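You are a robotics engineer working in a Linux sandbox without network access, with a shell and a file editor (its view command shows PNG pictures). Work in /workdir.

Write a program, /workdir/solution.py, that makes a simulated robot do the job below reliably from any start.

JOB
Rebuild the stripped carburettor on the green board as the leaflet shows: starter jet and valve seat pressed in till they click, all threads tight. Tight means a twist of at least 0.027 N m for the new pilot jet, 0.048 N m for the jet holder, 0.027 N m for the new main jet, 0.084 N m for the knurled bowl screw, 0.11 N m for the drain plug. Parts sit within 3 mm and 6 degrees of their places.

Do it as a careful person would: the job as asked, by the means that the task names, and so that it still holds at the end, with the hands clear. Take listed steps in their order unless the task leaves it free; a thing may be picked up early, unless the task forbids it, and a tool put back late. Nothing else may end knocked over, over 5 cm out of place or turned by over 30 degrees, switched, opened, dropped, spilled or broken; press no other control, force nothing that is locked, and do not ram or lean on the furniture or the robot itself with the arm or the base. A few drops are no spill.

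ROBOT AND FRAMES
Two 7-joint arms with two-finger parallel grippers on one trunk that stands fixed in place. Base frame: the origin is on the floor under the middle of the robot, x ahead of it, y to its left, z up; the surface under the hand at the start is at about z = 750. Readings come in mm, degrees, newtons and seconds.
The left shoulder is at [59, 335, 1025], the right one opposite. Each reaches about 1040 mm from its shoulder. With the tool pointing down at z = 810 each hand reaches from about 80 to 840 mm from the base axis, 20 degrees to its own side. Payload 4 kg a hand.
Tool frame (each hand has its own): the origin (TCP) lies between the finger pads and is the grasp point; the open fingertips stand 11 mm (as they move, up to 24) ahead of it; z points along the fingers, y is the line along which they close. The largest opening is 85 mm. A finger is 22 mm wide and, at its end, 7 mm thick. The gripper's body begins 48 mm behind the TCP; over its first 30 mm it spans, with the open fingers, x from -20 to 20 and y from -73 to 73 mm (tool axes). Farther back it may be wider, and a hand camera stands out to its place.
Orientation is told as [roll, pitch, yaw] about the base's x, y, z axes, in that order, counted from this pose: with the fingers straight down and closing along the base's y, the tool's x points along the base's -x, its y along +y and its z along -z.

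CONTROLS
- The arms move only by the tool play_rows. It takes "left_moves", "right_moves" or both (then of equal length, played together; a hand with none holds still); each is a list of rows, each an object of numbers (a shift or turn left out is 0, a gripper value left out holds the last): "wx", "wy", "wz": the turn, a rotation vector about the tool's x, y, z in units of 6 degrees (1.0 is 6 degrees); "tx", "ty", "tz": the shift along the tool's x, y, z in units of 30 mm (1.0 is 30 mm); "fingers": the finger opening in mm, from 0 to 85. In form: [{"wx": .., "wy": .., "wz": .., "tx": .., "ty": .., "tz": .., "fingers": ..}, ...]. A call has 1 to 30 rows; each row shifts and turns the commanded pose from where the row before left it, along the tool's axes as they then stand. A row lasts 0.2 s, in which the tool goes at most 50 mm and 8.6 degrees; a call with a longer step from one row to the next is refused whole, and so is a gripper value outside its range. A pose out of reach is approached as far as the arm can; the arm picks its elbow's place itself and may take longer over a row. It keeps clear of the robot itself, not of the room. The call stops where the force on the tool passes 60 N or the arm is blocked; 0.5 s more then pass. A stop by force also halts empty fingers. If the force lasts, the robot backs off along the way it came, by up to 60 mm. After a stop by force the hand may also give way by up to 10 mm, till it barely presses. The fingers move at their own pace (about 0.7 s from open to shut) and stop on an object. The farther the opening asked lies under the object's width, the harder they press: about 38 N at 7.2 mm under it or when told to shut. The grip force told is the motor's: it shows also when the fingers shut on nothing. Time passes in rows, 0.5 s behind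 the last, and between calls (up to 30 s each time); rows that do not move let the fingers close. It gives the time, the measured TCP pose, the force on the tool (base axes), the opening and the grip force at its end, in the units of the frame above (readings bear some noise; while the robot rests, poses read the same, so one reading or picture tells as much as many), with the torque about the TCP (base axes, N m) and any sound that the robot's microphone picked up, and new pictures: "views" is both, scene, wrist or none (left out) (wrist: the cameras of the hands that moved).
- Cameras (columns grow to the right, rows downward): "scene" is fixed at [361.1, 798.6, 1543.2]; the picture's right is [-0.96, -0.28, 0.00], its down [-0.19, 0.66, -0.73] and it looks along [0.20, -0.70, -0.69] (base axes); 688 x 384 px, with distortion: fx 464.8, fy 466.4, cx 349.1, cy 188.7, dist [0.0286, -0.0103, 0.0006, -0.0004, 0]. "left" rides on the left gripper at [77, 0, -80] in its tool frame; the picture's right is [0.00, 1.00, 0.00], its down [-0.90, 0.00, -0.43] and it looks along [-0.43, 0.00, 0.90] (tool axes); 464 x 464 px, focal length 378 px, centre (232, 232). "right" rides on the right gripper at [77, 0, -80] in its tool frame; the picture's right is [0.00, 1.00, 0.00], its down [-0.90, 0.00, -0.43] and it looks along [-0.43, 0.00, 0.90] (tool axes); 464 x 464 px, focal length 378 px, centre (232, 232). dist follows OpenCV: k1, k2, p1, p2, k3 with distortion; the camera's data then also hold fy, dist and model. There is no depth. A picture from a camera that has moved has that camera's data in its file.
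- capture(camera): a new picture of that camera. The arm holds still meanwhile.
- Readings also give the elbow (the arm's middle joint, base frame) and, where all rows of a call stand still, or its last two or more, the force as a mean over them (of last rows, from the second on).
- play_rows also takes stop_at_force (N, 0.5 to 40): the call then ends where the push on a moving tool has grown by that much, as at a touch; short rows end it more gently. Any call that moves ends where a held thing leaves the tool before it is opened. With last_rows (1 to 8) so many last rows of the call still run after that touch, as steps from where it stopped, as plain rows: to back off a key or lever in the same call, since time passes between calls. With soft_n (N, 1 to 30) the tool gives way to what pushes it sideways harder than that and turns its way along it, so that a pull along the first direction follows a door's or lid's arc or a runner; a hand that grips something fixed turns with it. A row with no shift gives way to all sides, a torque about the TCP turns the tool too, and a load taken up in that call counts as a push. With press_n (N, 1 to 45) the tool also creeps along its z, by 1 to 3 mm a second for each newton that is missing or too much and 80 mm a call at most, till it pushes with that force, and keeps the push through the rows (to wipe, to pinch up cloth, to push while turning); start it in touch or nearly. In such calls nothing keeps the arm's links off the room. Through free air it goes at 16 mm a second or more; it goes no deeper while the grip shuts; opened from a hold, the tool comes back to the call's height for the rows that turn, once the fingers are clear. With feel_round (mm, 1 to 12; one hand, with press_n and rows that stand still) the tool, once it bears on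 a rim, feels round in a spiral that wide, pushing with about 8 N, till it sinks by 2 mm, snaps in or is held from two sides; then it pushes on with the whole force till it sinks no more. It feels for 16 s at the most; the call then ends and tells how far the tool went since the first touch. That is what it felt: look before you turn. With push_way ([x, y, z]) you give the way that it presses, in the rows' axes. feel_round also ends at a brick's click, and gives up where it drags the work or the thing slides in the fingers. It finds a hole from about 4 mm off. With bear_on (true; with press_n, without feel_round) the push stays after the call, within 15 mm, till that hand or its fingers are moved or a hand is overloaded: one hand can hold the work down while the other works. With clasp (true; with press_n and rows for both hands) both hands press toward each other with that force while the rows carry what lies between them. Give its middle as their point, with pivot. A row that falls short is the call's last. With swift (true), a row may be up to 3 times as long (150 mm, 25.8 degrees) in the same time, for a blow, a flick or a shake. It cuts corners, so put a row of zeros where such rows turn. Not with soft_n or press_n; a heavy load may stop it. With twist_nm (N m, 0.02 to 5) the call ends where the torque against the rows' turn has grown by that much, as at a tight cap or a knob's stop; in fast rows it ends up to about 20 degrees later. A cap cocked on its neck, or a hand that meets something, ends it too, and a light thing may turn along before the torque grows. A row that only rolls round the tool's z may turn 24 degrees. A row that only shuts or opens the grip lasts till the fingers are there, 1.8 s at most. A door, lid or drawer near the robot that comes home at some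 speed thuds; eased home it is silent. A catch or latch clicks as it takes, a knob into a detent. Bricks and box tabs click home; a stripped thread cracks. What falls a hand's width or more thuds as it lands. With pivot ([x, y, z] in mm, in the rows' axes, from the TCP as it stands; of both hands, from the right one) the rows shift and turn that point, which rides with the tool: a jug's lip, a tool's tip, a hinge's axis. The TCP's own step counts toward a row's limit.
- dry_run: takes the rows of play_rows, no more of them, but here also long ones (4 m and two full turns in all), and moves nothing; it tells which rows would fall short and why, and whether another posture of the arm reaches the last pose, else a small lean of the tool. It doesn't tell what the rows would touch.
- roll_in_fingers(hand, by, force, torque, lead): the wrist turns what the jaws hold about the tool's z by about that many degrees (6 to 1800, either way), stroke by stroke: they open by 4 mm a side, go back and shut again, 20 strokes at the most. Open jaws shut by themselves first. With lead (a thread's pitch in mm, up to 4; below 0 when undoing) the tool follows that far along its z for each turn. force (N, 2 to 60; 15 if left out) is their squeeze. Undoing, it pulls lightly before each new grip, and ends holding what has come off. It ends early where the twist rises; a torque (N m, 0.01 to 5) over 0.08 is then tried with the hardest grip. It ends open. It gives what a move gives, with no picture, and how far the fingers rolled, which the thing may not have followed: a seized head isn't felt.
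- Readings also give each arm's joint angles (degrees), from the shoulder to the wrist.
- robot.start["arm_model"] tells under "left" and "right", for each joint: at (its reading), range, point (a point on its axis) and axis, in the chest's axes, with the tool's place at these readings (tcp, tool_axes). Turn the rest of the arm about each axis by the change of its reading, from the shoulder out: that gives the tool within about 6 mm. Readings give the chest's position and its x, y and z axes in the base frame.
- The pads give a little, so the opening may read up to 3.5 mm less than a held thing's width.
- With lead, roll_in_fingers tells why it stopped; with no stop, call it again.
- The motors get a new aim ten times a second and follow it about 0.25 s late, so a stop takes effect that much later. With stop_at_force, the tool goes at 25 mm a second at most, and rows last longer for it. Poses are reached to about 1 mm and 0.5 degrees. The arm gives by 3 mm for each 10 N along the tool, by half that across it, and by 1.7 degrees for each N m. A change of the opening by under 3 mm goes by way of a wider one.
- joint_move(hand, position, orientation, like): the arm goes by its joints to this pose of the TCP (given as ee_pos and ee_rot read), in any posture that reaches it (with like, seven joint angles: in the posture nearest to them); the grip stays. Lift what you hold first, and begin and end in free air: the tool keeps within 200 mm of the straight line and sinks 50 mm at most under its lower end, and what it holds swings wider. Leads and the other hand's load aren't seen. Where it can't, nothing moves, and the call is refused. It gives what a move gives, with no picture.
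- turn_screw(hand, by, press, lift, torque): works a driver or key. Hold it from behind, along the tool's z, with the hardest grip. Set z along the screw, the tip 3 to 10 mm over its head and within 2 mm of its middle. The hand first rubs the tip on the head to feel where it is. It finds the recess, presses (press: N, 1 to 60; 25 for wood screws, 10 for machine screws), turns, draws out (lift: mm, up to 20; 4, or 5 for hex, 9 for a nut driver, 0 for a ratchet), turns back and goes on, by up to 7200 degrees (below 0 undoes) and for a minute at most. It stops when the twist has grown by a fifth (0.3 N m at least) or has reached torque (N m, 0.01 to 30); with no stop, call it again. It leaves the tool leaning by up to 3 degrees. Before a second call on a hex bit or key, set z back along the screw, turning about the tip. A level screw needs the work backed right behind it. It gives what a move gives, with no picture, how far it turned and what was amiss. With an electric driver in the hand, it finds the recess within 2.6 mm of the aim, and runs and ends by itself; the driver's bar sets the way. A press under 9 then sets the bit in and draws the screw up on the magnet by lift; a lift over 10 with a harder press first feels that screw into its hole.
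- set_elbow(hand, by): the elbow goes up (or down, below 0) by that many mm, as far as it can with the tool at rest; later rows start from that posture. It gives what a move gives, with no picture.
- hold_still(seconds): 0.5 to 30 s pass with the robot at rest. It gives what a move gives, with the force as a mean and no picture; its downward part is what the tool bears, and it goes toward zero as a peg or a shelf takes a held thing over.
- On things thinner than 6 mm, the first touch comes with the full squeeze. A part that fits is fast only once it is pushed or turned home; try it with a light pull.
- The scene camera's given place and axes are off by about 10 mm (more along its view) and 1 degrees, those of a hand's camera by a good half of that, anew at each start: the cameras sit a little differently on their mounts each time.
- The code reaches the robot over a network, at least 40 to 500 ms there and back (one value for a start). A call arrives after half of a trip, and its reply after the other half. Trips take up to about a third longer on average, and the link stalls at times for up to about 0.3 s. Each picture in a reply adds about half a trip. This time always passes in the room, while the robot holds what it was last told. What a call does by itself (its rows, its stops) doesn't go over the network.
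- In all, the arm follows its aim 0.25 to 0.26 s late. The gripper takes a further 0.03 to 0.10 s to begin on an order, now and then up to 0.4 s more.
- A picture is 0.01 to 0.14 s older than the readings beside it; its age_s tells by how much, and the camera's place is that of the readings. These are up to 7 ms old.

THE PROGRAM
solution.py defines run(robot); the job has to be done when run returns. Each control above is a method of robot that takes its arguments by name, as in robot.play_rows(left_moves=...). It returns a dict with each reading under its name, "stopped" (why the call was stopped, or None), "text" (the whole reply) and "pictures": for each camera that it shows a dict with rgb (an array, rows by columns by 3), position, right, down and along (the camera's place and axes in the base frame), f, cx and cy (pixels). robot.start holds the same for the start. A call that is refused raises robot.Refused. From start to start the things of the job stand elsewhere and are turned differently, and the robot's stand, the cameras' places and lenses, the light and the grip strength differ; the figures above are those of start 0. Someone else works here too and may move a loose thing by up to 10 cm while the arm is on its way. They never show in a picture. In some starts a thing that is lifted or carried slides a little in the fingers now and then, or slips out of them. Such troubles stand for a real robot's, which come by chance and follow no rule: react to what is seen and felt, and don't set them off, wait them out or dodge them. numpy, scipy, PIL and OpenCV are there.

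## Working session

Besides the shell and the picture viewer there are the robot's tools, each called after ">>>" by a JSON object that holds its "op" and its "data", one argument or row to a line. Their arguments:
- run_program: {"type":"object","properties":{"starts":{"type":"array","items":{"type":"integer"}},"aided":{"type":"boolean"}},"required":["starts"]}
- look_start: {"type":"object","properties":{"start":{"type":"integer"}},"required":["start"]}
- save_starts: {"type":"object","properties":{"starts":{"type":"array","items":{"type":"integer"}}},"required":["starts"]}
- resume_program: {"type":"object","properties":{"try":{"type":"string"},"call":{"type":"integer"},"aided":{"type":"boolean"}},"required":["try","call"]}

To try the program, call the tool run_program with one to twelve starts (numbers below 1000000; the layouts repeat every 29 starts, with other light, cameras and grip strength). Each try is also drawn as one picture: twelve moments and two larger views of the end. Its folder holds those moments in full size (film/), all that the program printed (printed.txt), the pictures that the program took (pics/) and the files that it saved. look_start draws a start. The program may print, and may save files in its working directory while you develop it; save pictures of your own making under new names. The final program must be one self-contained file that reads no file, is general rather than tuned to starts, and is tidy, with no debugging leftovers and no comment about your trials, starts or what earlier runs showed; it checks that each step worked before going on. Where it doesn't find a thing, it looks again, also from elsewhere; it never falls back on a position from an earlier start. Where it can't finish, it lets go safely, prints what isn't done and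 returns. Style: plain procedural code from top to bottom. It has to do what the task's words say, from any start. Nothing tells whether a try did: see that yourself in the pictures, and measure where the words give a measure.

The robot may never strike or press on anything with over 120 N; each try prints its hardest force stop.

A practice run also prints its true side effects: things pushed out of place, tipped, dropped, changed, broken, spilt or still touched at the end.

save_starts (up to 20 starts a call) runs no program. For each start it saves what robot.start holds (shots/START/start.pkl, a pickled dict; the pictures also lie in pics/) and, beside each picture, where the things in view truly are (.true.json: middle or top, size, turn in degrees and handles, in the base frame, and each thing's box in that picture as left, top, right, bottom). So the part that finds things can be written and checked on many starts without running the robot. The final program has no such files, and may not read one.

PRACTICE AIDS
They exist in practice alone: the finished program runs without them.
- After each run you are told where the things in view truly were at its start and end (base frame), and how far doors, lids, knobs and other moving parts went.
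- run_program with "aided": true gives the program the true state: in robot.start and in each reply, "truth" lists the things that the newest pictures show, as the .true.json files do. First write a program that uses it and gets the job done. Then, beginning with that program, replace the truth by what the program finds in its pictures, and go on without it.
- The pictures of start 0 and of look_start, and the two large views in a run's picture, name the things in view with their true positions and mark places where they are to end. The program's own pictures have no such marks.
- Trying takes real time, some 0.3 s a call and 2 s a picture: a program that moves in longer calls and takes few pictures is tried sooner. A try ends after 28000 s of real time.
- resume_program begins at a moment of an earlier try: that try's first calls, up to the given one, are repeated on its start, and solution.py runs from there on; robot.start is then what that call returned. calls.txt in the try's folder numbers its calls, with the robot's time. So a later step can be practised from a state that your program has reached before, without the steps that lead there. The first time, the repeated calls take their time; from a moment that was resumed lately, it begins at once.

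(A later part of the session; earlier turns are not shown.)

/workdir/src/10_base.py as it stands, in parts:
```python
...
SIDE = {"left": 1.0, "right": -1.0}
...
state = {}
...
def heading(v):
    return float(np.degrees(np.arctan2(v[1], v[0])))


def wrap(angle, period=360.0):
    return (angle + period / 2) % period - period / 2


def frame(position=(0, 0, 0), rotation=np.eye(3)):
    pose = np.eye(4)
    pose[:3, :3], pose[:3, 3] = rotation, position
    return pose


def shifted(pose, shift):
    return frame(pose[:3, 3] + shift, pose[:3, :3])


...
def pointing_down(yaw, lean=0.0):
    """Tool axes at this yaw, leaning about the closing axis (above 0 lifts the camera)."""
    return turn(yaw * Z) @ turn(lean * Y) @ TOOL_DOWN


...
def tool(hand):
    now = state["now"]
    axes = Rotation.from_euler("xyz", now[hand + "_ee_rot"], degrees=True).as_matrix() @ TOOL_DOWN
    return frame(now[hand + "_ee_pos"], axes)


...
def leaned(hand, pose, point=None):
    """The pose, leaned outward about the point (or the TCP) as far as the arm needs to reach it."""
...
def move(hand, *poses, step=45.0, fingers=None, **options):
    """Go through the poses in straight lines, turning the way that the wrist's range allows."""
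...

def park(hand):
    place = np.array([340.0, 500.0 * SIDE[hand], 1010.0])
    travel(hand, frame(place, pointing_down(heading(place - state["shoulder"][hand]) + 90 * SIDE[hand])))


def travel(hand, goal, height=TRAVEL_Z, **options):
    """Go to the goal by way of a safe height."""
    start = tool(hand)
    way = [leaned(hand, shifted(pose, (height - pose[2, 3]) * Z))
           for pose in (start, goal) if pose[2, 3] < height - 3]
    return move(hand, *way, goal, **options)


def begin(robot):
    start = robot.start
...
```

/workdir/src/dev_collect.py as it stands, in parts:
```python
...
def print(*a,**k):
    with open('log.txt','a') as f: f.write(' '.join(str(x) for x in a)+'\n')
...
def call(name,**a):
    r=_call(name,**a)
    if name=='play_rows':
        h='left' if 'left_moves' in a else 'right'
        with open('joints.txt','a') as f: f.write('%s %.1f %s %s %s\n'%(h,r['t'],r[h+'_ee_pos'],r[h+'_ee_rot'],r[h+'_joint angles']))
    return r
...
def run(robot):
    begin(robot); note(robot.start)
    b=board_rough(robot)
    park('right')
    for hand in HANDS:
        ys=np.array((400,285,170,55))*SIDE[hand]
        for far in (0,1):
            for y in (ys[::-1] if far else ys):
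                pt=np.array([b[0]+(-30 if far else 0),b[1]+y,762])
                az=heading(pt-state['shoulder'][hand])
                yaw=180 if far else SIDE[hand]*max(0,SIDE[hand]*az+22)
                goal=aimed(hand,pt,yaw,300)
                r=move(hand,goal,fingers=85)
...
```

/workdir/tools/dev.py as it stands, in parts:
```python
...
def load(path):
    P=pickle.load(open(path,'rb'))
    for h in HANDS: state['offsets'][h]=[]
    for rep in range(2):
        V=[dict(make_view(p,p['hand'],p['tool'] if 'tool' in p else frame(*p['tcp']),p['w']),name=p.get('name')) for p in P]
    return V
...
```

>>> {"op": "run_program", "data": {
  "starts": [42,43,44,45,46,47,48,49,50],
  "aided": true
}}

```text
start 42: the program ran to its end; ended at 114 s after 81 calls; force stops 0; side effects: none; picture: runs/023_start42/film.png
truly, at the start (base frame, mm): stripped carburettor body middle [707.0, -25.0, 830.0], turned 116.0 degrees; float needle middle [584.0, 238.0, 770.0], turned 44.0 degrees; twin float middle [741.0, 188.0, 774.0], turned 103.0 degrees; jet baffle middle [640.0, 325.0, 756.0], turned -125.0 degrees; bowl gasket middle [705.0, -180.0, 772.0], turned -90.0 degrees; washed float bowl middle [554.0, -134.0, 786.0], turned -172.0 degrees; copper washer middle [655.0, -262.0, 772.0], turned -90.0 degrees; intake collar middle [571.0, -285.0, 787.0], turned 180.0 degrees; new pilot jet middle [674.0, 274.0, 754.0], turned 180.0 degrees; starter jet middle [495.0, -16.0, 760.0], turned 87.0 degrees; float valve seat middle [633.0, 123.0, 769.0], turned 138.0 degrees; jet holder middle [612.0, 79.0, 771.0], turned 14.0 degrees; new main jet middle [662.0, 144.0, 768.0], turned 83.0 degrees; drain plug middle [586.0, -38.0, 771.0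], turned -82.0 degrees; knurled bowl screw middle [725.0, -262.0, 793.0], turned -90.0 degrees; knurled bowl screw middle [725.0, -307.0, 793.0], turned -90.0 degrees
truly, at the end (base frame, mm): stripped carburettor body middle [707.0, -25.0, 830.0], turned 116.0 degrees; twin float middle [741.0, 188.0, 774.0], turned 103.0 degrees; jet baffle middle [640.0, 325.0, 756.0], turned -125.0 degrees; bowl gasket middle [705.0, -180.0, 772.0], turned -90.0 degrees; washed float bowl middle [554.0, -134.0, 786.0], turned -172.0 degrees; copper washer middle [655.0, -262.0, 772.0], turned -90.0 degrees; intake collar middle [571.0, -285.0, 787.0], turned 180.0 degrees; new pilot jet middle [674.0, 274.0, 754.0], turned 180.0 degrees; starter jet middle [495.0, -16.0, 760.0], turned 87.0 degrees; float valve seat middle [633.0, 123.0, 769.0], turned 138.0 degrees; jet holder middle [612.0, 79.0, 771.0], turned 14.0 degrees; drain plug middle [586.0, -38.0, 771.0], turned -82.0 degrees; knurled bowl screw middle [725.0, -307.0, 793.0], turned -90.0 degrees
truly, parts that move: fuel tap lever turns from 0 (shut) to 90 (open) degrees: 0 at the start, 0 to 0 on the way, 0 at the end

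start 43: the program ran to its end; ended at 120 s after 81 calls; force stops 0; side effects: none; picture: runs/023_start43/film.png
truly, at the start (base frame, mm): stripped carburettor body middle [591.0, -58.0, 830.0], turned 2.0 degrees; float needle middle [411.0, -9.0, 758.0], turned -169.0 degrees; twin float middle [542.0, 264.0, 769.0], turned -173.0 degrees; jet baffle middle [566.0, 113.0, 768.0], turned 126.0 degrees; bowl gasket middle [605.0, -180.0, 772.0], turned -90.0 degrees; washed float bowl middle [432.0, -131.0, 786.0], turned 41.0 degrees; copper washer middle [555.0, -262.0, 772.0], turned -90.0 degrees; intake collar middle [471.0, -285.0, 787.0], turned 180.0 degrees; new pilot jet middle [458.0, -8.0, 769.0], turned 141.0 degrees; starter jet middle [420.0, 265.0, 760.0], turned -117.0 degrees; float valve seat middle [557.0, 75.0, 769.0], turned 113.0 degrees; jet holder middle [510.0, 132.0, 771.0], turned -135.0 degrees; new main jet middle [563.0, 50.0, 768.0], turned 35.0 degrees; drain plug middle [526.0, -202.0, 771.0], turned 138.0 degrees; knurled bowl screw middle [625.0, -262.0, 793.0], turned -90.0 degrees; knurled bowl screw middle [625.0, -307.0, 793.0], turned -90.0 degrees
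truly, at the end (base frame, mm): stripped carburettor body middle [591.0, -58.0, 830.0], turned 2.0 degrees; float needle middle [411.0, -9.0, 758.0], turned -169.0 degrees; twin float middle [542.0, 264.0, 769.0], turned -173.0 degrees; jet baffle middle [566.0, 113.0, 768.0], turned 126.0 degrees; bowl gasket middle [605.0, -180.0, 772.0], turned -90.0 degrees; washed float bowl middle [432.0, -131.0, 786.0], turned 41.0 degrees; copper washer middle [555.0, -262.0, 772.0], turned -90.0 degrees; intake collar middle [471.0, -285.0, 787.0], turned 180.0 degrees; new pilot jet middle [458.0, -8.0, 769.0], turned 141.0 degrees; starter jet middle [420.0, 265.0, 760.0], turned -117.0 degrees; float valve seat middle [557.0, 75.0, 769.0], turned 113.0 degrees; jet holder middle [510.0, 132.0, 771.0], turned -135.0 degrees; new main jet middle [563.0, 50.0, 768.0], turned 35.0 degrees; drain plug middle [526.0, -202.0, 771.0], turned 138.0 degrees; knurled bowl screw middle [625.0, -262.0, 793.0], turned -90.0 degrees; knurled bowl screw middle [625.0, -307.0, 793.0], turned -90.0 degrees

start 44: the program ran to its end; ended at 122 s after 81 calls; force stops 0; side effects: none; picture: runs/023_start44/film.png
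truly, at the start (base frame, mm): stripped carburettor body middle [715.0, -94.0, 830.0], turned -90.0 degrees; twin float middle [682.0, 259.0, 762.0], turned -15.0 degrees; jet baffle middle [549.0, 124.0, 756.0], turned 44.0 degrees; bowl gasket middle [755.0, -230.0, 772.0], turned -90.0 degrees; washed float bowl middle [658.0, -231.0, 786.0], turned -90.0 degrees; copper washer middle [705.0, -312.0, 772.0], turned -90.0 degrees; intake collar middle [621.0, -335.0, 787.0], turned 180.0 degrees; new pilot jet middle [744.0, 19.0, 769.0], turned -119.0 degrees; starter jet middle [591.0, 129.0, 772.0], turned 20.0 degrees; float valve seat middle [584.0, 14.0, 769.0], turned 60.0 degrees; jet holder middle [668.0, 49.0, 771.0], turned -59.0 degrees; new main jet middle [596.0, -110.0, 768.0], turned 14.0 degrees; drain plug middle [645.0, -417.0, 759.0], turned 93.0 degrees; knurled bowl screw middle [775.0, -312.0, 793.0], turned -90.0 degrees; knurled bowl screw middle [775.0, -357.0, 793.0], turned -90.0 degrees
truly, at the end (base frame, mm): stripped carburettor body middle [715.0, -94.0, 830.0], turned -90.0 degrees; twin float middle [682.0, 259.0, 762.0], turned -15.0 degrees; bowl gasket middle [755.0, -230.0, 772.0], turned -90.0 degrees; washed float bowl middle [658.0, -231.0, 786.0], turned -90.0 degrees; intake collar middle [621.0, -335.0, 787.0], turned 180.0 degrees; float valve seat middle [584.0, 14.0, 769.0], turned 60.0 degrees; jet holder middle [668.0, 49.0, 771.0], turned -59.0 degrees; drain plug middle [645.0, -417.0, 759.0], turned 93.0 degrees; knurled bowl screw middle [775.0, -312.0, 793.0], turned -90.0 degrees; knurled bowl screw middle [775.0, -357.0, 793.0], turned -90.0 degrees
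truly, parts that move: fuel tap lever turns from 0 (shut) to 90 (open) degrees: 0 at the start, 0 to 0 on the way, 0 at the end

start 45: the program ran to its end; ended at 130 s after 81 calls; force stops 0; side effects: none; picture: runs/023_start45/film.png
truly, at the start (base frame, mm): stripped carburettor body middle [482.0, -97.0, 830.0], turned -161.0 degrees; float needle middle [426.0, -4.0, 770.0], turned 173.0 degrees; twin float middle [616.0, 332.0, 768.0], turned -177.0 degrees; jet baffle middle [543.0, 392.0, 756.0], turned 45.0 degrees; bowl gasket middle [605.0, -130.0, 772.0], turned -90.0 degrees; washed float bowl middle [461.0, -326.0, 781.0], turned -87.0 degrees; copper washer middle [555.0, -212.0, 772.0], turned -90.0 degrees; intake collar middle [471.0, -235.0, 787.0], turned 180.0 degrees; new pilot jet middle [389.0, 196.0, 757.0], turned -30.0 degrees; starter jet middle [620.0, -65.0, 772.0], turned 117.0 degrees; float valve seat middle [501.0, 299.0, 769.0], turned -145.0 degrees; jet holder middle [426.0, 102.0, 771.0], turned 101.0 degrees; new main jet middle [625.0, -28.0, 768.0], turned 20.0 degrees; drain plug middle [554.0, 46.0, 771.0], turned -122.0 degrees; knurled bowl screw middle [625.0, -212.0, 793.0], turned -90.0 degrees; knurled bowl screw middle [625.0, -257.0, 793.0], turned -90.0 degrees
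truly, at the end (base frame, mm): stripped carburettor body middle [482.0, -97.0, 830.0], turned -161.0 degrees; twin float middle [616.0, 332.0, 768.0], turned -177.0 degrees; jet baffle middle [543.0, 392.0, 756.0], turned 45.0 degrees; bowl gasket middle [605.0, -130.0, 772.0], turned -90.0 degrees; starter jet middle [620.0, -65.0, 772.0], turned 117.0 degrees; float valve seat middle [501.0, 299.0, 769.0], turned -145.0 degrees; drain plug middle [554.0, 46.0, 771.0], turned -122.0 degrees; knurled bowl screw middle [625.0, -212.0, 793.0], turned -90.0 degrees; knurled bowl screw middle [625.0, -257.0, 793.0], turned -90.0 degrees
truly, parts that move: fuel tap lever turns from 0 (shut) to 90 (open) degrees: 0 at the start, 0 to 0 on the way, 0 at the end

start 46: the program ran to its end; ended at 122 s after 81 calls; force stops 0; side effects: none; picture: runs/023_start46/film.png
truly, at the start (base frame, mm): stripped carburettor body middle [613.0, 110.0, 830.0], turned -27.0 degrees; float needle middle [723.0, 281.0, 770.0], turned 76.0 degrees; twin float middle [666.0, 381.0, 774.0], turned 0.0 degrees; jet baffle middle [720.0, 84.0, 768.0], turned 118.0 degrees; bowl gasket middle [742.0, -47.0, 772.0], turned -91.0 degrees; washed float bowl middle [571.0, -41.0, 786.0], turned 112.0 degrees; copper washer middle [691.0, -128.0, 772.0], turned -91.0 degrees; intake collar middle [607.0, -150.0, 787.0], turned 179.0 degrees; new pilot jet middle [762.0, 433.0, 757.0], turned 29.0 degrees; starter jet middle [749.0, 211.0, 772.0], turned -68.0 degrees; float valve seat middle [663.0, 211.0, 769.0], turned -48.0 degrees; jet holder middle [719.0, 238.0, 771.0], turned -76.0 degrees; new main jet middle [570.0, 370.0, 768.0], turned 137.0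 degrees; drain plug middle [615.0, -199.0, 771.0], turned 154.0 degrees; knurled bowl screw middle [761.0, -129.0, 793.0], turned -91.0 degrees; knurled bowl screw middle [760.0, -174.0, 793.0], turned -91.0 degrees
truly, at the end (base frame, mm): stripped carburettor body middle [613.0, 110.0, 830.0], turned -27.0 degrees; twin float middle [666.0, 381.0, 774.0], turned 0.0 degrees; jet baffle middle [720.0, 84.0, 768.0], turned 118.0 degrees; bowl gasket middle [742.0, -47.0, 772.0], turned -91.0 degrees; washed float bowl middle [571.0, -41.0, 786.0], turned 112.0 degrees; intake collar middle [607.0, -150.0, 787.0], turned 179.0 degrees; new pilot jet middle [762.0, 433.0, 757.0], turned 29.0 degrees; float valve seat middle [663.0, 211.0, 769.0], turned -48.0 degrees; jet holder middle [719.0, 238.0, 771.0], turned -76.0 degrees; new main jet middle [570.0, 370.0, 768.0], turned 137.0 degrees; knurled bowl screw middle [761.0, -129.0, 793.0], turned -91.0 degrees; knurled bowl screw middle [760.0, -174.0, 793.0], turned -91.0 degrees
truly, parts that move: fuel tap lever turns from 0 (shut) to 90 (open) degrees: 0 at the start, 0 to 0 on the way, 0 at the end

start 47: the program ran to its end; ended at 122 s after 81 calls; force stops 0; side effects: none; picture: runs/023_start47/film.png
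truly, at the start (base frame, mm): stripped carburettor body middle [529.0, 67.0, 830.0], turned -151.0 degrees; twin float middle [457.0, -70.0, 774.0], turned -24.0 degrees; jet baffle middle [569.0, 174.0, 768.0], turned -20.0 degrees; bowl gasket middle [642.0, -87.0, 772.0], turned -90.0 degrees; washed float bowl middle [545.0, -89.0, 786.0], turned -90.0 degrees; copper washer middle [592.0, -169.0, 772.0], turned -90.0 degrees; intake collar middle [508.0, -193.0, 787.0], turned -180.0 degrees; new pilot jet middle [663.0, 46.0, 769.0], turned -6.0 degrees; starter jet middle [639.0, 95.0, 772.0], turned 8.0 degrees; float valve seat middle [664.0, 119.0, 769.0], turned 156.0 degrees; jet holder middle [659.0, 399.0, 755.0], turned 174.0 degrees; new main jet middle [485.0, 227.0, 768.0], turned -146.0 degrees; drain plug middle [512.0, -243.0, 771.0], turned -108.0 degrees; knurled bowl screw middle [662.0, -169.0, 793.0], turned -90.0 degrees; knurled bowl screw middle [663.0, -214.0, 793.0], turned -90.0 degrees; green job board middle [577.0, 52.0, 780.0], turned -90.0 degrees
truly, at the end (base frame, mm): stripped carburettor body middle [529.0, 67.0, 830.0], turned -151.0 degrees; float needle middle [573.0, 380.0, 758.0], turned -171.0 degrees; twin float middle [457.0, -70.0, 774.0], turned -24.0 degrees; jet baffle middle [569.0, 174.0, 768.0], turned -20.0 degrees; bowl gasket middle [642.0, -87.0, 772.0], turned -90.0 degrees; washed float bowl middle [545.0, -89.0, 786.0], turned -90.0 degrees; copper washer middle [592.0, -169.0, 772.0], turned -90.0 degrees; intake collar middle [508.0, -193.0, 787.0], turned -180.0 degrees; float valve seat middle [664.0, 119.0, 769.0], turned 156.0 degrees; jet holder middle [659.0, 399.0, 755.0], turned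 174.0 degrees; drain plug middle [512.0, -243.0, 771.0], turned -108.0 degrees; knurled bowl screw middle [662.0, -169.0, 793.0], turned -90.0 degrees; knurled bowl screw middle [663.0, -214.0, 793.0], turned -90.0 degrees
truly, parts that move: fuel tap lever turns from 0 (shut) to 90 (open) degrees: 0 at the start, 0 to 0 on the way, 0 at the end

start 48: the program ran to its end; ended at 130 s after 81 calls; force stops 0; side effects: none; picture: runs/023_start48/film.png
truly, at the start (base frame, mm): stripped carburettor body middle [590.0, 73.0, 830.0], turned -159.0 degrees; float needle middle [563.0, 187.0, 770.0], turned -52.0 degrees; twin float middle [723.0, 131.0, 774.0], turned 75.0 degrees; jet baffle middle [547.0, 285.0, 768.0], turned -94.0 degrees; bowl gasket middle [705.0, -80.0, 772.0], turned -90.0 degrees; washed float bowl middle [674.0, -292.0, 774.0], turned 177.0 degrees; copper washer middle [655.0, -162.0, 772.0], turned -90.0 degrees; intake collar middle [571.0, -185.0, 787.0], turned -180.0 degrees; new pilot jet middle [586.0, 369.0, 754.0], turned -5.0 degrees; starter jet middle [485.0, 322.0, 760.0], turned 12.0 degrees; float valve seat middle [527.0, 339.0, 769.0], turned 134.0 degrees; jet holder middle [505.0, -76.0, 759.0], turned -9.0 degrees; new main jet middle [737.0, 77.0, 768.0], turned -142.0 degrees; drain plug middle [708.0, 49.0, 771.0], turned 1.0 degrees; knurled bowl screw middle [725.0, -162.0, 793.0], turned -90.0 degrees; knurled bowl screw middle [725.0, -207.0, 793.0], turned -90.0 degrees
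truly, at the end (base frame, mm): stripped carburettor body middle [590.0, 73.0, 830.0], turned -159.0 degrees; jet baffle middle [547.0, 285.0, 768.0], turned -94.0 degrees; bowl gasket middle [705.0, -80.0, 772.0], turned -90.0 degrees; washed float bowl middle [674.0, -292.0, 774.0], turned 177.0 degrees; intake collar middle [571.0, -185.0, 787.0], turned -180.0 degrees; new pilot jet middle [586.0, 369.0, 754.0], turned -5.0 degrees; starter jet middle [485.0, 322.0, 760.0], turned 12.0 degrees; float valve seat middle [527.0, 339.0, 769.0], turned 134.0 degrees
truly, parts that move: fuel tap lever turns from 0 (shut) to 90 (open) degrees: 0 at the start, 0 to 0 on the way, 0 at the end

start 49: the program ran to its end; ended at 139 s after 81 calls; force stops 0; side effects: none; picture: runs/023_start49/film.png
truly, at the start (base frame, mm): stripped carburettor body middle [567.0, -32.0, 830.0], turned -71.0 degrees; twin float middle [721.0, 13.0, 774.0], turned -127.0 degrees; jet baffle middle [614.0, 273.0, 756.0], turned -74.0 degrees; bowl gasket middle [705.0, -180.0, 772.0], turned -90.0 degrees; washed float bowl middle [575.0, -371.0, 780.0], turned 14.0 degrees; copper washer middle [655.0, -262.0, 772.0], turned -90.0 degrees; intake collar middle [571.0, -285.0, 787.0], turned 180.0 degrees; new pilot jet middle [576.0, 251.0, 769.0], turned -90.0 degrees; starter jet middle [671.0, 243.0, 772.0], turned 84.0 degrees; float valve seat middle [501.0, 254.0, 757.0], turned -104.0 degrees; jet holder middle [557.0, 292.0, 759.0], turned -135.0 degrees; new main jet middle [725.0, 117.0, 768.0], turned -56.0 degrees; drain plug middle [620.0, -296.0, 771.0], turned -45.0 degrees; knurled bowl screw middle [725.0, -262.0, 793.0], turned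 -90.0 degrees; knurled bowl screw middle [725.0, -307.0, 793.0], turned -90.0 degrees
truly, at the end (base frame, mm): stripped carburettor body middle [567.0, -32.0, 830.0], turned -71.0 degrees; twin float middle [721.0, 13.0, 774.0], turned -127.0 degrees; jet baffle middle [614.0, 273.0, 756.0], turned -74.0 degrees; bowl gasket middle [705.0, -180.0, 772.0], turned -90.0 degrees; washed float bowl middle [575.0, -371.0, 780.0], turned 14.0 degrees; intake collar middle [571.0, -285.0, 787.0], turned 180.0 degrees; new pilot jet middle [576.0, 251.0, 769.0], turned -90.0 degrees; starter jet middle [671.0, 243.0, 772.0], turned 84.0 degrees; float valve seat middle [501.0, 254.0, 757.0], turned -104.0 degrees; jet holder middle [557.0, 292.0, 759.0], turned -135.0 degrees; new main jet middle [725.0, 117.0, 768.0], turned -56.0 degrees; drain plug middle [620.0, -296.0, 771.0], turned -45.0 degrees; knurled bowl screw middle [725.0, -262.0, 793.0], turned -90.0 degrees; knurled bowl screw middle [725.0, -307.0, 793.0], turned -90.0 degrees
truly, parts that move: fuel tap lever turns from 0 (shut) to 90 (open) degrees: 0 at the start, 0 to 0 on the way, 0 at the end

start 50: the program ran to its end; ended at 133 s after 81 calls; force stops 0; side effects: none; picture: runs/023_start50/film.png
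truly, at the start (base frame, mm): stripped carburettor body middle [643.0, -93.0, 830.0], turned -7.0 degrees; twin float middle [515.0, 238.0, 762.0], turned -79.0 degrees; jet baffle middle [492.0, -75.0, 756.0], turned -148.0 degrees; bowl gasket middle [705.0, -230.0, 772.0], turned -90.0 degrees; washed float bowl middle [572.0, -419.0, 780.0], turned -3.0 degrees; copper washer middle [655.0, -312.0, 772.0], turned -90.0 degrees; intake collar middle [571.0, -335.0, 787.0], turned 180.0 degrees; new pilot jet middle [522.0, 169.0, 769.0], turned -66.0 degrees; starter jet middle [734.0, -120.0, 772.0], turned 71.0 degrees; float valve seat middle [495.0, 113.0, 755.0], turned 92.0 degrees; jet holder middle [611.0, -2.0, 771.0], turned 48.0 degrees; new main jet middle [593.0, -284.0, 768.0], turned -126.0 degrees; drain plug middle [518.0, -304.0, 771.0], turned -3.0 degrees; knurled bowl screw middle [725.0, -312.0, 793.0], turned -90.0 degrees; knurled bowl screw middle [725.0, -357.0, 793.0], turned -90.0 degrees; green job board middle [640.0, -90.0, 780.0], turned -90.0 degrees
truly, at the end (base frame, mm): stripped carburettor body middle [643.0, -93.0, 830.0], turned -7.0 degrees; twin float middle [515.0, 238.0, 762.0], turned -79.0 degrees; jet baffle middle [492.0, -75.0, 756.0], turned -148.0 degrees; bowl gasket middle [705.0, -230.0, 772.0], turned -90.0 degrees; washed float bowl middle [572.0, -419.0, 780.0], turned -3.0 degrees; intake collar middle [571.0, -335.0, 787.0], turned 180.0 degrees; new pilot jet middle [522.0, 169.0, 769.0], turned -66.0 degrees; starter jet middle [734.0, -120.0, 772.0], turned 71.0 degrees; float valve seat middle [495.0, 113.0, 755.0], turned 92.0 degrees; jet holder middle [611.0, -2.0, 771.0], turned 48.0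 degrees; new main jet middle [593.0, -284.0, 768.0], turned -126.0 degrees; drain plug middle [518.0, -304.0, 771.0], turned -3.0 degrees; knurled bowl screw middle [725.0, -312.0, 793.0], turned -90.0 degrees; knurled bowl screw middle [725.0, -357.0, 793.0], turned -90.0 degrees
truly, parts that move: fuel tap lever turns from 0 (shut) to 90 (open) degrees: 0 at the start, 0 to 0 on the way, 0 at the end
```

```bash
cd /workdir; python3 - <<'E'
import pickle,glob
import numpy as np
np.set_printoptions(suppress=True,precision=0,linewidth=200)
for f in sorted(glob.glob('/workdir/shots/*/start.pkl')):
    s=pickle.load(open(f,'rb'))
    for h in('left','right'):
        j=np.array(s[h+'_joint angles'])
        if j[1]<0 or abs(j[0])>60 or j[5]<0 or abs(j[2])>90 or abs(j[4])>60 or j[6]<90: print(f.split('/')[-2],h,j,np.array(s[h+'_ee_pos']),np.array(s[h+'_elbow']))
E
for s in 42 43 44 45 46 47 48 49 50; do echo "== $s: $(grep -v '^end\|^board\|^mount' runs/023_start$s/log.txt | cut -c1-110 | tr '\n' ';')"; done; head -12 runs/023_start44/joints.txt; grep -c . runs/023_start44/joints.txt; grep '1010\.\|1009\.' runs/023_start44/joints.txt
```

```text
2 right [  39.   27.   71.   82.  -25.   88. -150.] [ 493. -368. 1076.] [ 219. -216. 1396.]
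21 right [  24.   23.   62.   86.  -21.   83. -141.] [ 467. -461. 1060.] [ 220. -271. 1407.]
22 left [  32.   20.   51.   79.  -16.   88. -162.] [ 492.  347. 1097.] [ 192.  257. 1417.]
24 left [ -47.   32. -102.   87.   31.   99.  128.] [ 385.  251. 1131.] [ 195.  500. 1386.]
6 right [-46.  26. -92.  88.  26.  92. 135.] [ 393. -238. 1113.] [ 176. -468. 1406.]
== 42: off left 170.0 0 4.569792448870696 None [7.4, 39.9, -24.5, 69.5, 15.7, 73.9, 146.2] 607.0948529846469;off right -285.0 1 4.038236812634358 None [2.1, 43.1, 2.1, 59.9, -1.8, 76.9, -0.1] 641.2119879633452;
== 43: 
== 44: 
== 45: off right -285.0 1 4.390372823729535 None [-7.6, 33.0, -22.2, 80.7, 12.9, 69.1, -15.9] 558.9439686910292;off right -400.0 1 5.63966205637848 None [-21.0, 33.6, -22.5, 81.4, 13.5, 67.4, -3.2] 559.2483518703009;
== 46: off left 55.0 0 4.9558753208522335 None [-5.1, 54.3, -60.4, 60.4, 45.0, 86.5, 131.0] 639.2887809970957;off right -400.0 0 4.885266485987686 None [-7.2, 41.6, -23.1, 65.8, 15.2, 75.9, 146.3] 613.6705238914735;off right -55.0 0 4.279197550808147 None [28.0, 60.4, -24.7, 26.8, 21.6, 95.1, 141.2] 713.7113036033726;
== 47: off left 285.0 1 4.696951374307161 None [17.7, 37.2, 33.2, 76.8, -20.3, 72.1, 16.5] 583.8572940698115;off right -55.0 0 4.389803834894821 None [18.4, 42.5, -34.4, 68.8, 23.2, 75.4, 128.5] 613.0540396845277;
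== 48: 
== 49: 
== 50: 
right 3.8 [341.6, -500.0, 1009.9] [-0.1, 0.1, -120.8] [-79.3, 11.3, -55.8, 106.4, 9.9, 67.6, 79.4]
left 7.0 [630.9, 288.9, 951.3] [0.0, 0.0, 19.6] [5.6, 39.9, 3.2, 66.1, -2.1, 74.1, 157.9]
left 9.1 [629.2, 186.0, 953.1] [-0.2, 0.0, 9.3] [13.6, 42.0, -0.7, 61.9, 0.3, 76.0, 156.5]
left 10.5 [629.4, 77.2, 952.5] [0.4, 0.0, -0.2] [23.3, 48.1, -1.8, 50.0, 1.7, 82.1, 155.4]
left 12.1 [629.4, 77.7, 952.1] [0.2, 0.0, -0.1] [23.2, 48.0, -1.9, 50.2, 1.6, 81.9, 155.5]
left 14.1 [629.4, -37.4, 951.6] [0.1, 0.1, -0.1] [32.3, 60.3, -2.1, 24.7, 1.9, 95.1, 146.9]
left 20.3 [681.0, -22.4, 960.2] [4.7, 6.8, -179.7] [43.9, 66.5, 81.6, 31.0, -73.8, 98.1, -12.6]
left 21.7 [696.4, 79.0, 955.7] [0.7, 2.2, 179.8] [36.0, 67.1, 83.1, 30.1, -72.8, 104.0, -4.6]
left 23.1 [701.9, 193.4, 951.2] [0.1, -0.3, -179.8] [30.0, 66.5, 83.9, 38.3, -70.5, 105.0, 9.4]
left 24.7 [704.3, 308.2, 955.3] [-0.2, 0.0, -180.0] [22.6, 65.5, 84.9, 43.5, -69.0, 104.1, 22.5]
left 27.9 [340.2, 500.3, 1007.2] [-0.1, 0.0, 120.3] [36.5, 14.1, 83.1, 110.0, -15.0, 68.9, 111.6]
right 30.9 [637.7, -461.7, 953.1] [-0.1, -0.1, -36.2] [-35.2, 54.3, -59.3, 58.8, 44.5, 87.0, 131.6]
43
right 3.8 [341.6, -500.0, 1009.9] [-0.1, 0.1, -120.8] [-79.3, 11.3, -55.8, 106.4, 9.9, 67.6, 79.4]
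left 98.9 [340.0, 499.6, 1010.6] [0.0, 0.0, 120.3] [32.8, 9.9, 74.7, 109.6, -10.3, 68.1, 105.3]
```

```bash
cd /workdir && python3 - <<'E'
s=open('src/10_base.py').read()
old=s[s.index('def park(hand):'):s.index('def travel(')]
new='''def park(hand):
    """Take the hand aside, and the arm back to its plain posture if it has strayed from that."""
    place = np.array([400.0, 540.0 * SIDE[hand], 1010.0])
    yaw = heading(place - state["shoulder"][hand]) + 90 * SIDE[hand]
    joints = np.array(state["now"][hand + "_joint angles"])
    if joints[1] > 0 and joints[5] > 0 and abs(joints[[0, 2, 4]]).max() < 100:
        travel(hand, frame(place, pointing_down(yaw)))
    else:
        move(hand, leaned(hand, shifted(tool(hand), max(place[2] - tool(hand)[2, 3], 0) * Z)))
        call("joint_move", hand=hand, position=place.tolist(), orientation=[0.0, 0.0, wrap(yaw)],
             like=[-30.0, 20.0, 0.0, 90.0, 0.0, 70.0, 90.0])


'''
s=s.replace(old,new)
open('src/10_base.py','w').write(s)
s=open('src/dev_collect.py').read()
s=s.replace("    park('right')\n","    park('right'); park('left'); print('parked',state['now']['left_joint angles'],state['now']['right_joint angles'],state['now']['t'])\n")
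open('src/dev_collect.py','w').write(s)
E
./mk dev_collect
```

```text
(no output)
```

>>> {"op": "run_program", "data": {
  "starts": [51,52,53,54,55,56,57,203,38],
  "aided": true
}}

```text
start 51: the program ran to its end; ended at 133 s after 82 calls; force stops 0; side effects: none; picture: runs/024_start51/film.png
truly, at the start (base frame, mm): stripped carburettor body middle [719.0, 120.0, 830.0], turned -94.0 degrees; twin float middle [722.0, 275.0, 774.0], turned -39.0 degrees; jet baffle middle [614.0, 424.0, 756.0], turned -38.0 degrees; bowl gasket middle [705.0, -30.0, 772.0], turned -90.0 degrees; washed float bowl middle [538.0, 106.0, 786.0], turned -77.0 degrees; copper washer middle [655.0, -112.0, 772.0], turned -90.0 degrees; intake collar middle [571.0, -135.0, 787.0], turned 180.0 degrees; new pilot jet middle [541.0, 440.0, 757.0], turned -107.0 degrees; starter jet middle [551.0, 292.0, 772.0], turned 125.0 degrees; float valve seat middle [549.0, 354.0, 769.0], turned 118.0 degrees; jet holder middle [606.0, 354.0, 771.0], turned 141.0 degrees; new main jet middle [500.0, 305.0, 756.0], turned 78.0 degrees; drain plug middle [574.0, -2.0, 771.0], turned -83.0 degrees; knurled bowl screw middle [725.0, -112.0, 793.0], turned -90.0 degrees; knurled bowl screw middle [725.0, -157.0, 793.0], turned -90.0 degrees
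truly, at the end (base frame, mm): stripped carburettor body middle [719.0, 120.0, 830.0], turned -94.0 degrees; float needle middle [621.0, 391.0, 770.0], turned -169.0 degrees; twin float middle [722.0, 275.0, 774.0], turned -39.0 degrees; jet baffle middle [614.0, 424.0, 756.0], turned -38.0 degrees; bowl gasket middle [705.0, -30.0, 772.0], turned -90.0 degrees; intake collar middle [571.0, -135.0, 787.0], turned 180.0 degrees; new pilot jet middle [541.0, 440.0, 757.0], turned -107.0 degrees; float valve seat middle [549.0, 354.0, 769.0], turned 118.0 degrees; jet holder middle [606.0, 354.0, 771.0], turned 141.0 degrees; knurled bowl screw middle [725.0, -112.0, 793.0], turned -90.0 degrees; knurled bowl screw middle [725.0, -157.0, 793.0], turned -90.0 degrees
truly, parts that move: fuel tap lever turns from 0 (shut) to 90 (open) degrees: 0 at the start, 0 to 0 on the way, 0 at the end

start 52: the program ran to its end; ended at 118 s after 82 calls; force stops 0; side effects: none; picture: runs/024_start52/film.png
truly, at the start (base frame, mm): stripped carburettor body middle [649.0, -26.0, 830.0], turned 107.0 degrees; float needle middle [452.0, -45.0, 758.0], turned -103.0 degrees; twin float middle [487.0, 276.0, 770.0], turned 145.0 degrees; jet baffle middle [599.0, 326.0, 756.0], turned -103.0 degrees; bowl gasket middle [655.0, -180.0, 772.0], turned -90.0 degrees; washed float bowl middle [551.0, -360.0, 781.0], turned 177.0 degrees; copper washer middle [605.0, -262.0, 772.0], turned -90.0 degrees; intake collar middle [521.0, -285.0, 787.0], turned 180.0 degrees; new pilot jet middle [455.0, -75.0, 757.0], turned -17.0 degrees; starter jet middle [539.0, -22.0, 772.0], turned -174.0 degrees; float valve seat middle [578.0, 237.0, 769.0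], turned 86.0 degrees; jet holder middle [498.0, 151.0, 771.0], turned -155.0 degrees; new main jet middle [546.0, -137.0, 768.0], turned -134.0 degrees; drain plug middle [645.0, -333.0, 771.0], turned 102.0 degrees; knurled bowl screw middle [675.0, -262.0, 793.0], turned -90.0 degrees; knurled bowl screw middle [675.0, -307.0, 793.0], turned -90.0 degrees
truly, at the end (base frame, mm): twin float middle [487.0, 276.0, 770.0], turned 145.0 degrees; jet baffle middle [599.0, 326.0, 756.0], turned -103.0 degrees; float valve seat middle [578.0, 237.0, 769.0], turned 86.0 degrees; jet holder middle [498.0, 151.0, 771.0], turned -155.0 degrees
truly, parts that move: fuel tap lever turns from 0 (shut) to 90 (open) degrees: 0 at the start, 0 to 0 on the way, 0 at the end; choke lever turns from 0 (shut) to 45 (open) degrees: -0 at the start, -0 to -0 on the way, -0 at the end

start 53: the program ran to its end; ended at 123 s after 83 calls; force stops 0; side effects: none; picture: runs/024_start53/film.png
truly, at the start (base frame, mm): stripped carburettor body middle [575.0, 35.0, 830.0], turned 95.0 degrees; twin float middle [459.0, -11.0, 774.0], turned -23.0 degrees; jet baffle middle [541.0, 301.0, 768.0], turned -30.0 degrees; bowl gasket middle [605.0, -130.0, 772.0], turned -90.0 degrees; washed float bowl middle [480.0, -96.0, 786.0], turned 2.0 degrees; copper washer middle [555.0, -212.0, 772.0], turned -90.0 degrees; intake collar middle [471.0, -235.0, 787.0], turned 180.0 degrees; new pilot jet middle [461.0, 197.0, 769.0], turned -134.0 degrees; starter jet middle [404.0, 290.0, 760.0], turned -38.0 degrees; float valve seat middle [394.0, 100.0, 755.0], turned -90.0 degrees; jet holder middle [620.0, 267.0, 771.0], turned -60.0 degrees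; new main jet middle [435.0, 343.0, 756.0], turned -123.0 degrees; drain plug middle [546.0, -318.0, 759.0], turned 91.0 degrees; knurled bowl screw middle [625.0, -212.0, 793.0], turned -90.0 degrees; knurled bowl screw middle [625.0, -257.0, 793.0], turned -90.0 degrees; green job board middle [540.0, 10.0, 780.0], turned -90.0 degrees
truly, at the end (base frame, mm): stripped carburettor body middle [575.0, 35.0, 830.0], turned 95.0 degrees; twin float middle [459.0, -11.0, 774.0], turned -23.0 degrees; jet baffle middle [541.0, 301.0, 768.0], turned -30.0 degrees; bowl gasket middle [605.0, -130.0, 772.0], turned -90.0 degrees; washed float bowl middle [480.0, -96.0, 786.0], turned 2.0 degrees; copper washer middle [555.0, -212.0, 772.0], turned -90.0 degrees; intake collar middle [471.0, -235.0, 787.0], turned 180.0 degrees; new pilot jet middle [461.0, 197.0, 769.0], turned -134.0 degrees; starter jet middle [404.0, 290.0, 760.0], turned -38.0 degrees; float valve seat middle [394.0, 100.0, 755.0], turned -90.0 degrees; jet holder middle [620.0, 267.0, 771.0], turned -60.0 degrees; new main jet middle [435.0, 343.0, 756.0], turned -123.0 degrees; drain plug middle [546.0, -318.0, 759.0], turned 91.0 degrees; knurled bowl screw middle [625.0, -212.0, 793.0], turned -90.0 degrees; carburettor leaflet middle [780.0, 380.0, 883.0], turned -90.0 degrees
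truly, parts that move: fuel tap lever turns from 0 (shut) to 90 (open) degrees: 0 at the start, 0 to 0 on the way, 0 at the end

start 54: the program ran to its end; ended at 126 s after 82 calls; force stops 0; side effects: none; picture: runs/024_start54/film.png
truly, at the start (base frame, mm): stripped carburettor body middle [589.0, 73.0, 830.0], turned -46.0 degrees; float needle middle [545.0, 352.0, 770.0], turned 8.0 degrees; twin float middle [735.0, 299.0, 774.0], turned 119.0 degrees; jet baffle middle [608.0, 228.0, 768.0], turned 80.0 degrees; bowl gasket middle [705.0, -80.0, 772.0], turned -90.0 degrees; washed float bowl middle [608.0, -81.0, 786.0], turned -90.0 degrees; copper washer middle [655.0, -162.0, 772.0], turned -90.0 degrees; intake collar middle [571.0, -185.0, 787.0], turned 180.0 degrees; new pilot jet middle [668.0, 186.0, 769.0], turned 174.0 degrees; starter jet middle [705.0, 146.0, 772.0], turned -39.0 degrees; float valve seat middle [619.0, 331.0, 769.0], turned -49.0 degrees; jet holder middle [702.0, 409.0, 759.0], turned 111.0 degrees; new main jet middle [668.0, 230.0, 768.0], turned 58.0 degrees; drain plug middle [629.0, -257.0, 759.0], turned 35.0 degrees; knurled bowl screw middle [725.0, -162.0, 793.0], turned -90.0 degrees; knurled bowl screw middle [725.0, -207.0, 793.0], turned -90.0 degrees
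truly, at the end (base frame, mm): stripped carburettor body middle [589.0, 73.0, 830.0], turned -46.0 degrees; twin float middle [735.0, 299.0, 774.0], turned 119.0 degrees; jet baffle middle [608.0, 228.0, 768.0], turned 80.0 degrees; bowl gasket middle [705.0, -80.0, 772.0], turned -90.0 degrees; new pilot jet middle [668.0, 186.0, 769.0], turned 174.0 degrees; starter jet middle [705.0, 146.0, 772.0], turned -39.0 degrees; float valve seat middle [619.0, 331.0, 769.0], turned -49.0 degrees; jet holder middle [702.0, 409.0, 759.0], turned 111.0 degrees; new main jet middle [668.0, 230.0, 768.0], turned 58.0 degrees; knurled bowl screw middle [725.0, -162.0, 793.0], turned -90.0 degrees
truly, parts that move: fuel tap lever turns from 0 (shut) to 90 (open) degrees: 0 at the start, 0 to 0 on the way, 0 at the end

start 55: the program ran to its end; ended at 115 s after 82 calls; force stops 0; side effects: none; picture: runs/024_start55/film.png
truly, at the start (base frame, mm): stripped carburettor body middle [675.0, 76.0, 830.0], turned 26.0 degrees; twin float middle [605.0, 375.0, 770.0], turned 167.0 degrees; jet baffle middle [665.0, 231.0, 768.0], turned -137.0 degrees; bowl gasket middle [705.0, -80.0, 772.0], turned -90.0 degrees; washed float bowl middle [608.0, -81.0, 786.0], turned -90.0 degrees; copper washer middle [655.0, -162.0, 772.0], turned -90.0 degrees; intake collar middle [571.0, -185.0, 787.0], turned 180.0 degrees; new pilot jet middle [521.0, 48.0, 769.0], turned -90.0 degrees; starter jet middle [632.0, 182.0, 772.0], turned -179.0 degrees; float valve seat middle [556.0, 253.0, 769.0], turned 81.0 degrees; jet holder middle [532.0, -10.0, 771.0], turned -116.0 degrees; new main jet middle [606.0, 281.0, 768.0], turned 107.0 degrees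; drain plug middle [590.0, -282.0, 759.0], turned 180.0 degrees; knurled bowl screw middle [725.0, -162.0, 793.0], turned -90.0 degrees; knurled bowl screw middle [725.0, -207.0, 793.0], turned -90.0 degrees; green job board middle [640.0, 60.0, 780.0], turned -90.0 degrees
truly, at the end (base frame, mm): stripped carburettor body middle [675.0, 76.0, 830.0], turned 26.0 degrees; float needle middle [656.0, 400.0, 758.0], turned 109.0 degrees; twin float middle [605.0, 375.0, 770.0], turned 167.0 degrees; jet baffle middle [665.0, 231.0, 768.0], turned -137.0 degrees; bowl gasket middle [705.0, -80.0, 772.0], turned -90.0 degrees; washed float bowl middle [608.0, -81.0, 786.0], turned -90.0 degrees; intake collar middle [571.0, -185.0, 787.0], turned 180.0 degrees; new pilot jet middle [521.0, 48.0, 769.0], turned -90.0 degrees; starter jet middle [632.0, 182.0, 772.0], turned -179.0 degrees; float valve seat middle [556.0, 253.0, 769.0], turned 81.0 degrees; jet holder middle [532.0, -10.0, 771.0], turned -116.0 degrees; new main jet middle [606.0, 281.0, 768.0], turned 107.0 degrees; drain plug middle [590.0, -282.0, 759.0], turned 180.0 degrees; knurled bowl screw middle [725.0, -162.0, 793.0], turned -90.0 degrees; knurled bowl screw middle [725.0, -207.0, 793.0], turned -90.0 degrees

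start 56: the program ran to its end; ended at 149 s after 82 calls; force stops 0; side effects: none; picture: runs/024_start56/film.png
truly, at the start (base frame, mm): stripped carburettor body middle [535.0, 93.0, 830.0], turned -176.0 degrees; twin float middle [538.0, 322.0, 774.0], turned 167.0 degrees; jet baffle middle [445.0, 406.0, 756.0], turned -153.0 degrees; bowl gasket middle [605.0, -80.0, 772.0], turned -90.0 degrees; washed float bowl middle [449.0, -67.0, 786.0], turned -116.0 degrees; copper washer middle [555.0, -162.0, 772.0], turned -90.0 degrees; intake collar middle [471.0, -185.0, 787.0], turned 180.0 degrees; new pilot jet middle [434.0, 212.0, 769.0], turned -3.0 degrees; starter jet middle [628.0, 203.0, 772.0], turned 93.0 degrees; float valve seat middle [509.0, 390.0, 757.0], turned 2.0 degrees; jet holder middle [392.0, 101.0, 759.0], turned 5.0 degrees; new main jet middle [565.0, 10.0, 768.0], turned 0.0 degrees; drain plug middle [461.0, -231.0, 771.0], turned -63.0 degrees; knurled bowl screw middle [625.0, -162.0, 793.0], turned -90.0 degrees; knurled bowl screw middle [625.0, -207.0, 793.0], turned -90.0 degrees; green job board middle [540.0, 60.0, 780.0], turned -90.0 degrees
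truly, at the end (base frame, mm): stripped carburettor body middle [535.0, 93.0, 830.0], turned -176.0 degrees; twin float middle [538.0, 322.0, 774.0], turned 167.0 degrees; jet baffle middle [445.0, 406.0, 756.0], turned -153.0 degrees; bowl gasket middle [605.0, -80.0, 772.0], turned -90.0 degrees; washed float bowl middle [449.0, -67.0, 786.0], turned -116.0 degrees; copper washer middle [555.0, -162.0, 772.0], turned -90.0 degrees; intake collar middle [471.0, -185.0, 787.0], turned 180.0 degrees; float valve seat middle [509.0, 390.0, 757.0], turned 2.0 degrees; drain plug middle [461.0, -231.0, 771.0], turned -63.0 degrees; knurled bowl screw middle [625.0, -162.0, 793.0], turned -90.0 degrees; knurled bowl screw middle [625.0, -207.0, 793.0], turned -90.0 degrees; carburettor leaflet middle [780.0, 430.0, 883.0], turned -90.0 degrees; scooter crankcase middle [737.0, -673.0, 831.0], turned -90.0 degrees
truly, parts that move: fuel tap lever turns from 0 (shut) to 90 (open) degrees: 0 at the start, 0 to 0 on the way, 0 at the end

start 57: the program ran to its end; ended at 119 s after 82 calls; force stops 0; side effects: none; picture: runs/024_start57/film.png
truly, at the start (base frame, mm): stripped carburettor body middle [605.0, 33.0, 830.0], turned -89.0 degrees; float needle middle [513.0, -78.0, 770.0], turned 31.0 degrees; twin float middle [613.0, 368.0, 762.0], turned -69.0 degrees; jet baffle middle [621.0, 210.0, 768.0], turned -86.0 degrees; bowl gasket middle [693.0, -135.0, 772.0], turned -92.0 degrees; washed float bowl middle [547.0, -141.0, 786.0], turned 2.0 degrees; copper washer middle [641.0, -216.0, 772.0], turned -92.0 degrees; intake collar middle [556.0, -237.0, 787.0], turned 178.0 degrees; new pilot jet middle [692.0, 273.0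, 769.0], turned 159.0 degrees; starter jet middle [660.0, 172.0, 772.0], turned -146.0 degrees; float valve seat middle [701.0, 326.0, 755.0], turned 179.0 degrees; jet holder middle [537.0, -89.0, 771.0], turned -137.0 degrees; new main jet middle [588.0, -207.0, 768.0], turned -10.0 degrees; drain plug middle [734.0, -335.0, 759.0], turned -114.0 degrees; knurled bowl screw middle [711.0, -218.0, 793.0], turned -92.0 degrees; knurled bowl screw middle [709.0, -263.0, 793.0], turned -92.0 degrees
truly, at the end (base frame, mm): stripped carburettor body middle [605.0, 33.0, 830.0], turned -89.0 degrees; twin float middle [613.0, 368.0, 762.0], turned -69.0 degrees; jet baffle middle [621.0, 210.0, 768.0], turned -86.0 degrees; bowl gasket middle [693.0, -135.0, 772.0], turned -92.0 degrees; washed float bowl middle [547.0, -141.0, 786.0], turned 2.0 degrees; copper washer middle [641.0, -216.0, 772.0], turned -92.0 degrees; intake collar middle [556.0, -237.0, 787.0], turned 178.0 degrees; float valve seat middle [701.0, 326.0, 755.0], turned 179.0 degrees; jet holder middle [537.0, -89.0, 771.0], turned -137.0 degrees; drain plug middle [734.0, -335.0, 759.0], turned -114.0 degrees; knurled bowl screw middle [711.0, -218.0, 793.0], turned -92.0 degrees; knurled bowl screw middle [709.0, -263.0, 793.0], turned -92.0 degrees
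truly, parts that move: fuel tap lever turns from 0 (shut) to 90 (open) degrees: 0 at the start, 0 to 0 on the way, 0 at the end

start 203: the program ran to its end; ended at 121 s after 82 calls; force stops 0; side effects: none; picture: runs/024_start203/film.png
truly, at the start (base frame, mm): stripped carburettor body middle [508.0, -23.0, 830.0], turned 150.0 degrees; twin float middle [610.0, 263.0, 769.0], turned 177.0 degrees; jet baffle middle [626.0, -50.0, 768.0], turned -175.0 degrees; bowl gasket middle [655.0, -180.0, 772.0], turned -90.0 degrees; washed float bowl middle [484.0, -199.0, 786.0], turned 60.0 degrees; copper washer middle [605.0, -262.0, 772.0], turned -90.0 degrees; intake collar middle [521.0, -285.0, 787.0], turned 180.0 degrees; new pilot jet middle [648.0, 173.0, 769.0], turned 62.0 degrees; starter jet middle [488.0, 129.0, 772.0], turned 110.0 degrees; float valve seat middle [635.0, 47.0, 769.0], turned 62.0 degrees; jet holder middle [643.0, -18.0, 771.0], turned -62.0 degrees; new main jet middle [677.0, 255.0, 768.0], turned 114.0 degrees; drain plug middle [583.0, -335.0, 771.0], turned -56.0 degrees; knurled bowl screw middle [675.0, -262.0, 793.0], turned -90.0 degrees; knurled bowl screw middle [675.0, -307.0, 793.0], turned -90.0 degrees; green job board middle [590.0, -40.0, 780.0], turned -90.0 degrees
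truly, at the end (base frame, mm): stripped carburettor body middle [508.0, -23.0, 830.0], turned 150.0 degrees; float needle middle [661.0, 151.0, 770.0], turned -109.0 degrees; twin float middle [610.0, 263.0, 769.0], turned 177.0 degrees; bowl gasket middle [655.0, -180.0, 772.0], turned -90.0 degrees; washed float bowl middle [484.0, -199.0, 786.0], turned 60.0 degrees; intake collar middle [521.0, -285.0, 787.0], turned 180.0 degrees; new pilot jet middle [648.0, 173.0, 769.0], turned 62.0 degrees; new main jet middle [677.0, 255.0, 768.0], turned 114.0 degrees; drain plug middle [583.0, -335.0, 771.0], turned -56.0 degrees; knurled bowl screw middle [675.0, -262.0, 793.0], turned -90.0 degrees; knurled bowl screw middle [675.0, -307.0, 793.0], turned -90.0 degrees
truly, parts that move: fuel tap lever turns from 0 (shut) to 90 (open) degrees: 0 at the start, 0 to 0 on the way, 0 at the end

start 38: the program ran to its end; ended at 132 s after 83 calls; force stops 0; side effects: none; picture: runs/024_start38/film.png
truly, at the start (base frame, mm): stripped carburettor body middle [665.0, -44.0, 830.0], turned -90.0 degrees; float needle middle [503.0, 6.0, 758.0], turned -47.0 degrees; twin float middle [715.0, 88.0, 774.0], turned -177.0 degrees; jet baffle middle [560.0, -65.0, 768.0], turned 135.0 degrees; bowl gasket middle [705.0, -180.0, 772.0], turned -90.0 degrees; washed float bowl middle [583.0, -197.0, 786.0], turned 74.0 degrees; copper washer middle [655.0, -262.0, 772.0], turned -90.0 degrees; intake collar middle [571.0, -285.0, 787.0], turned 180.0 degrees; new pilot jet middle [497.0, 256.0, 754.0], turned 89.0 degrees; starter jet middle [737.0, 282.0, 760.0], turned -135.0 degrees; float valve seat middle [596.0, 273.0, 757.0],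 turned 85.0 degrees; jet holder middle [517.0, -212.0, 771.0], turned -126.0 degrees; new main jet middle [484.0, -153.0, 756.0], turned -52.0 degrees; drain plug middle [687.0, -366.0, 759.0], turned 68.0 degrees; knurled bowl screw middle [725.0, -262.0, 793.0], turned -90.0 degrees; knurled bowl screw middle [725.0, -307.0, 793.0], turned -90.0 degrees
truly, at the end (base frame, mm): stripped carburettor body middle [665.0, -44.0, 830.0], turned -90.0 degrees; twin float middle [715.0, 88.0, 774.0], turned -177.0 degrees; jet baffle middle [560.0, -65.0, 768.0], turned 135.0 degrees; bowl gasket middle [705.0, -180.0, 772.0], turned -90.0 degrees; washed float bowl middle [583.0, -197.0, 786.0], turned 74.0 degrees; copper washer middle [655.0, -262.0, 772.0], turned -90.0 degrees; intake collar middle [571.0, -285.0, 787.0], turned 180.0 degrees; new pilot jet middle [497.0, 256.0, 754.0], turned 89.0 degrees; starter jet middle [737.0, 282.0, 760.0], turned -135.0 degrees; float valve seat middle [596.0, 273.0, 757.0], turned 85.0 degrees; jet holder middle [517.0, -212.0, 771.0], turned -126.0 degrees; drain plug middle [687.0, -366.0, 759.0], turned 68.0 degrees; knurled bowl screw middle [725.0, -262.0, 793.0], turned -90.0 degrees; knurled bowl screw middle [725.0, -307.0, 793.0], turned -90.0 degrees
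truly, parts that move: fuel tap lever turns from 0 (shut) to 90 (open) degrees: 0 at the start, 0 to 0 on the way, 0 at the end
```

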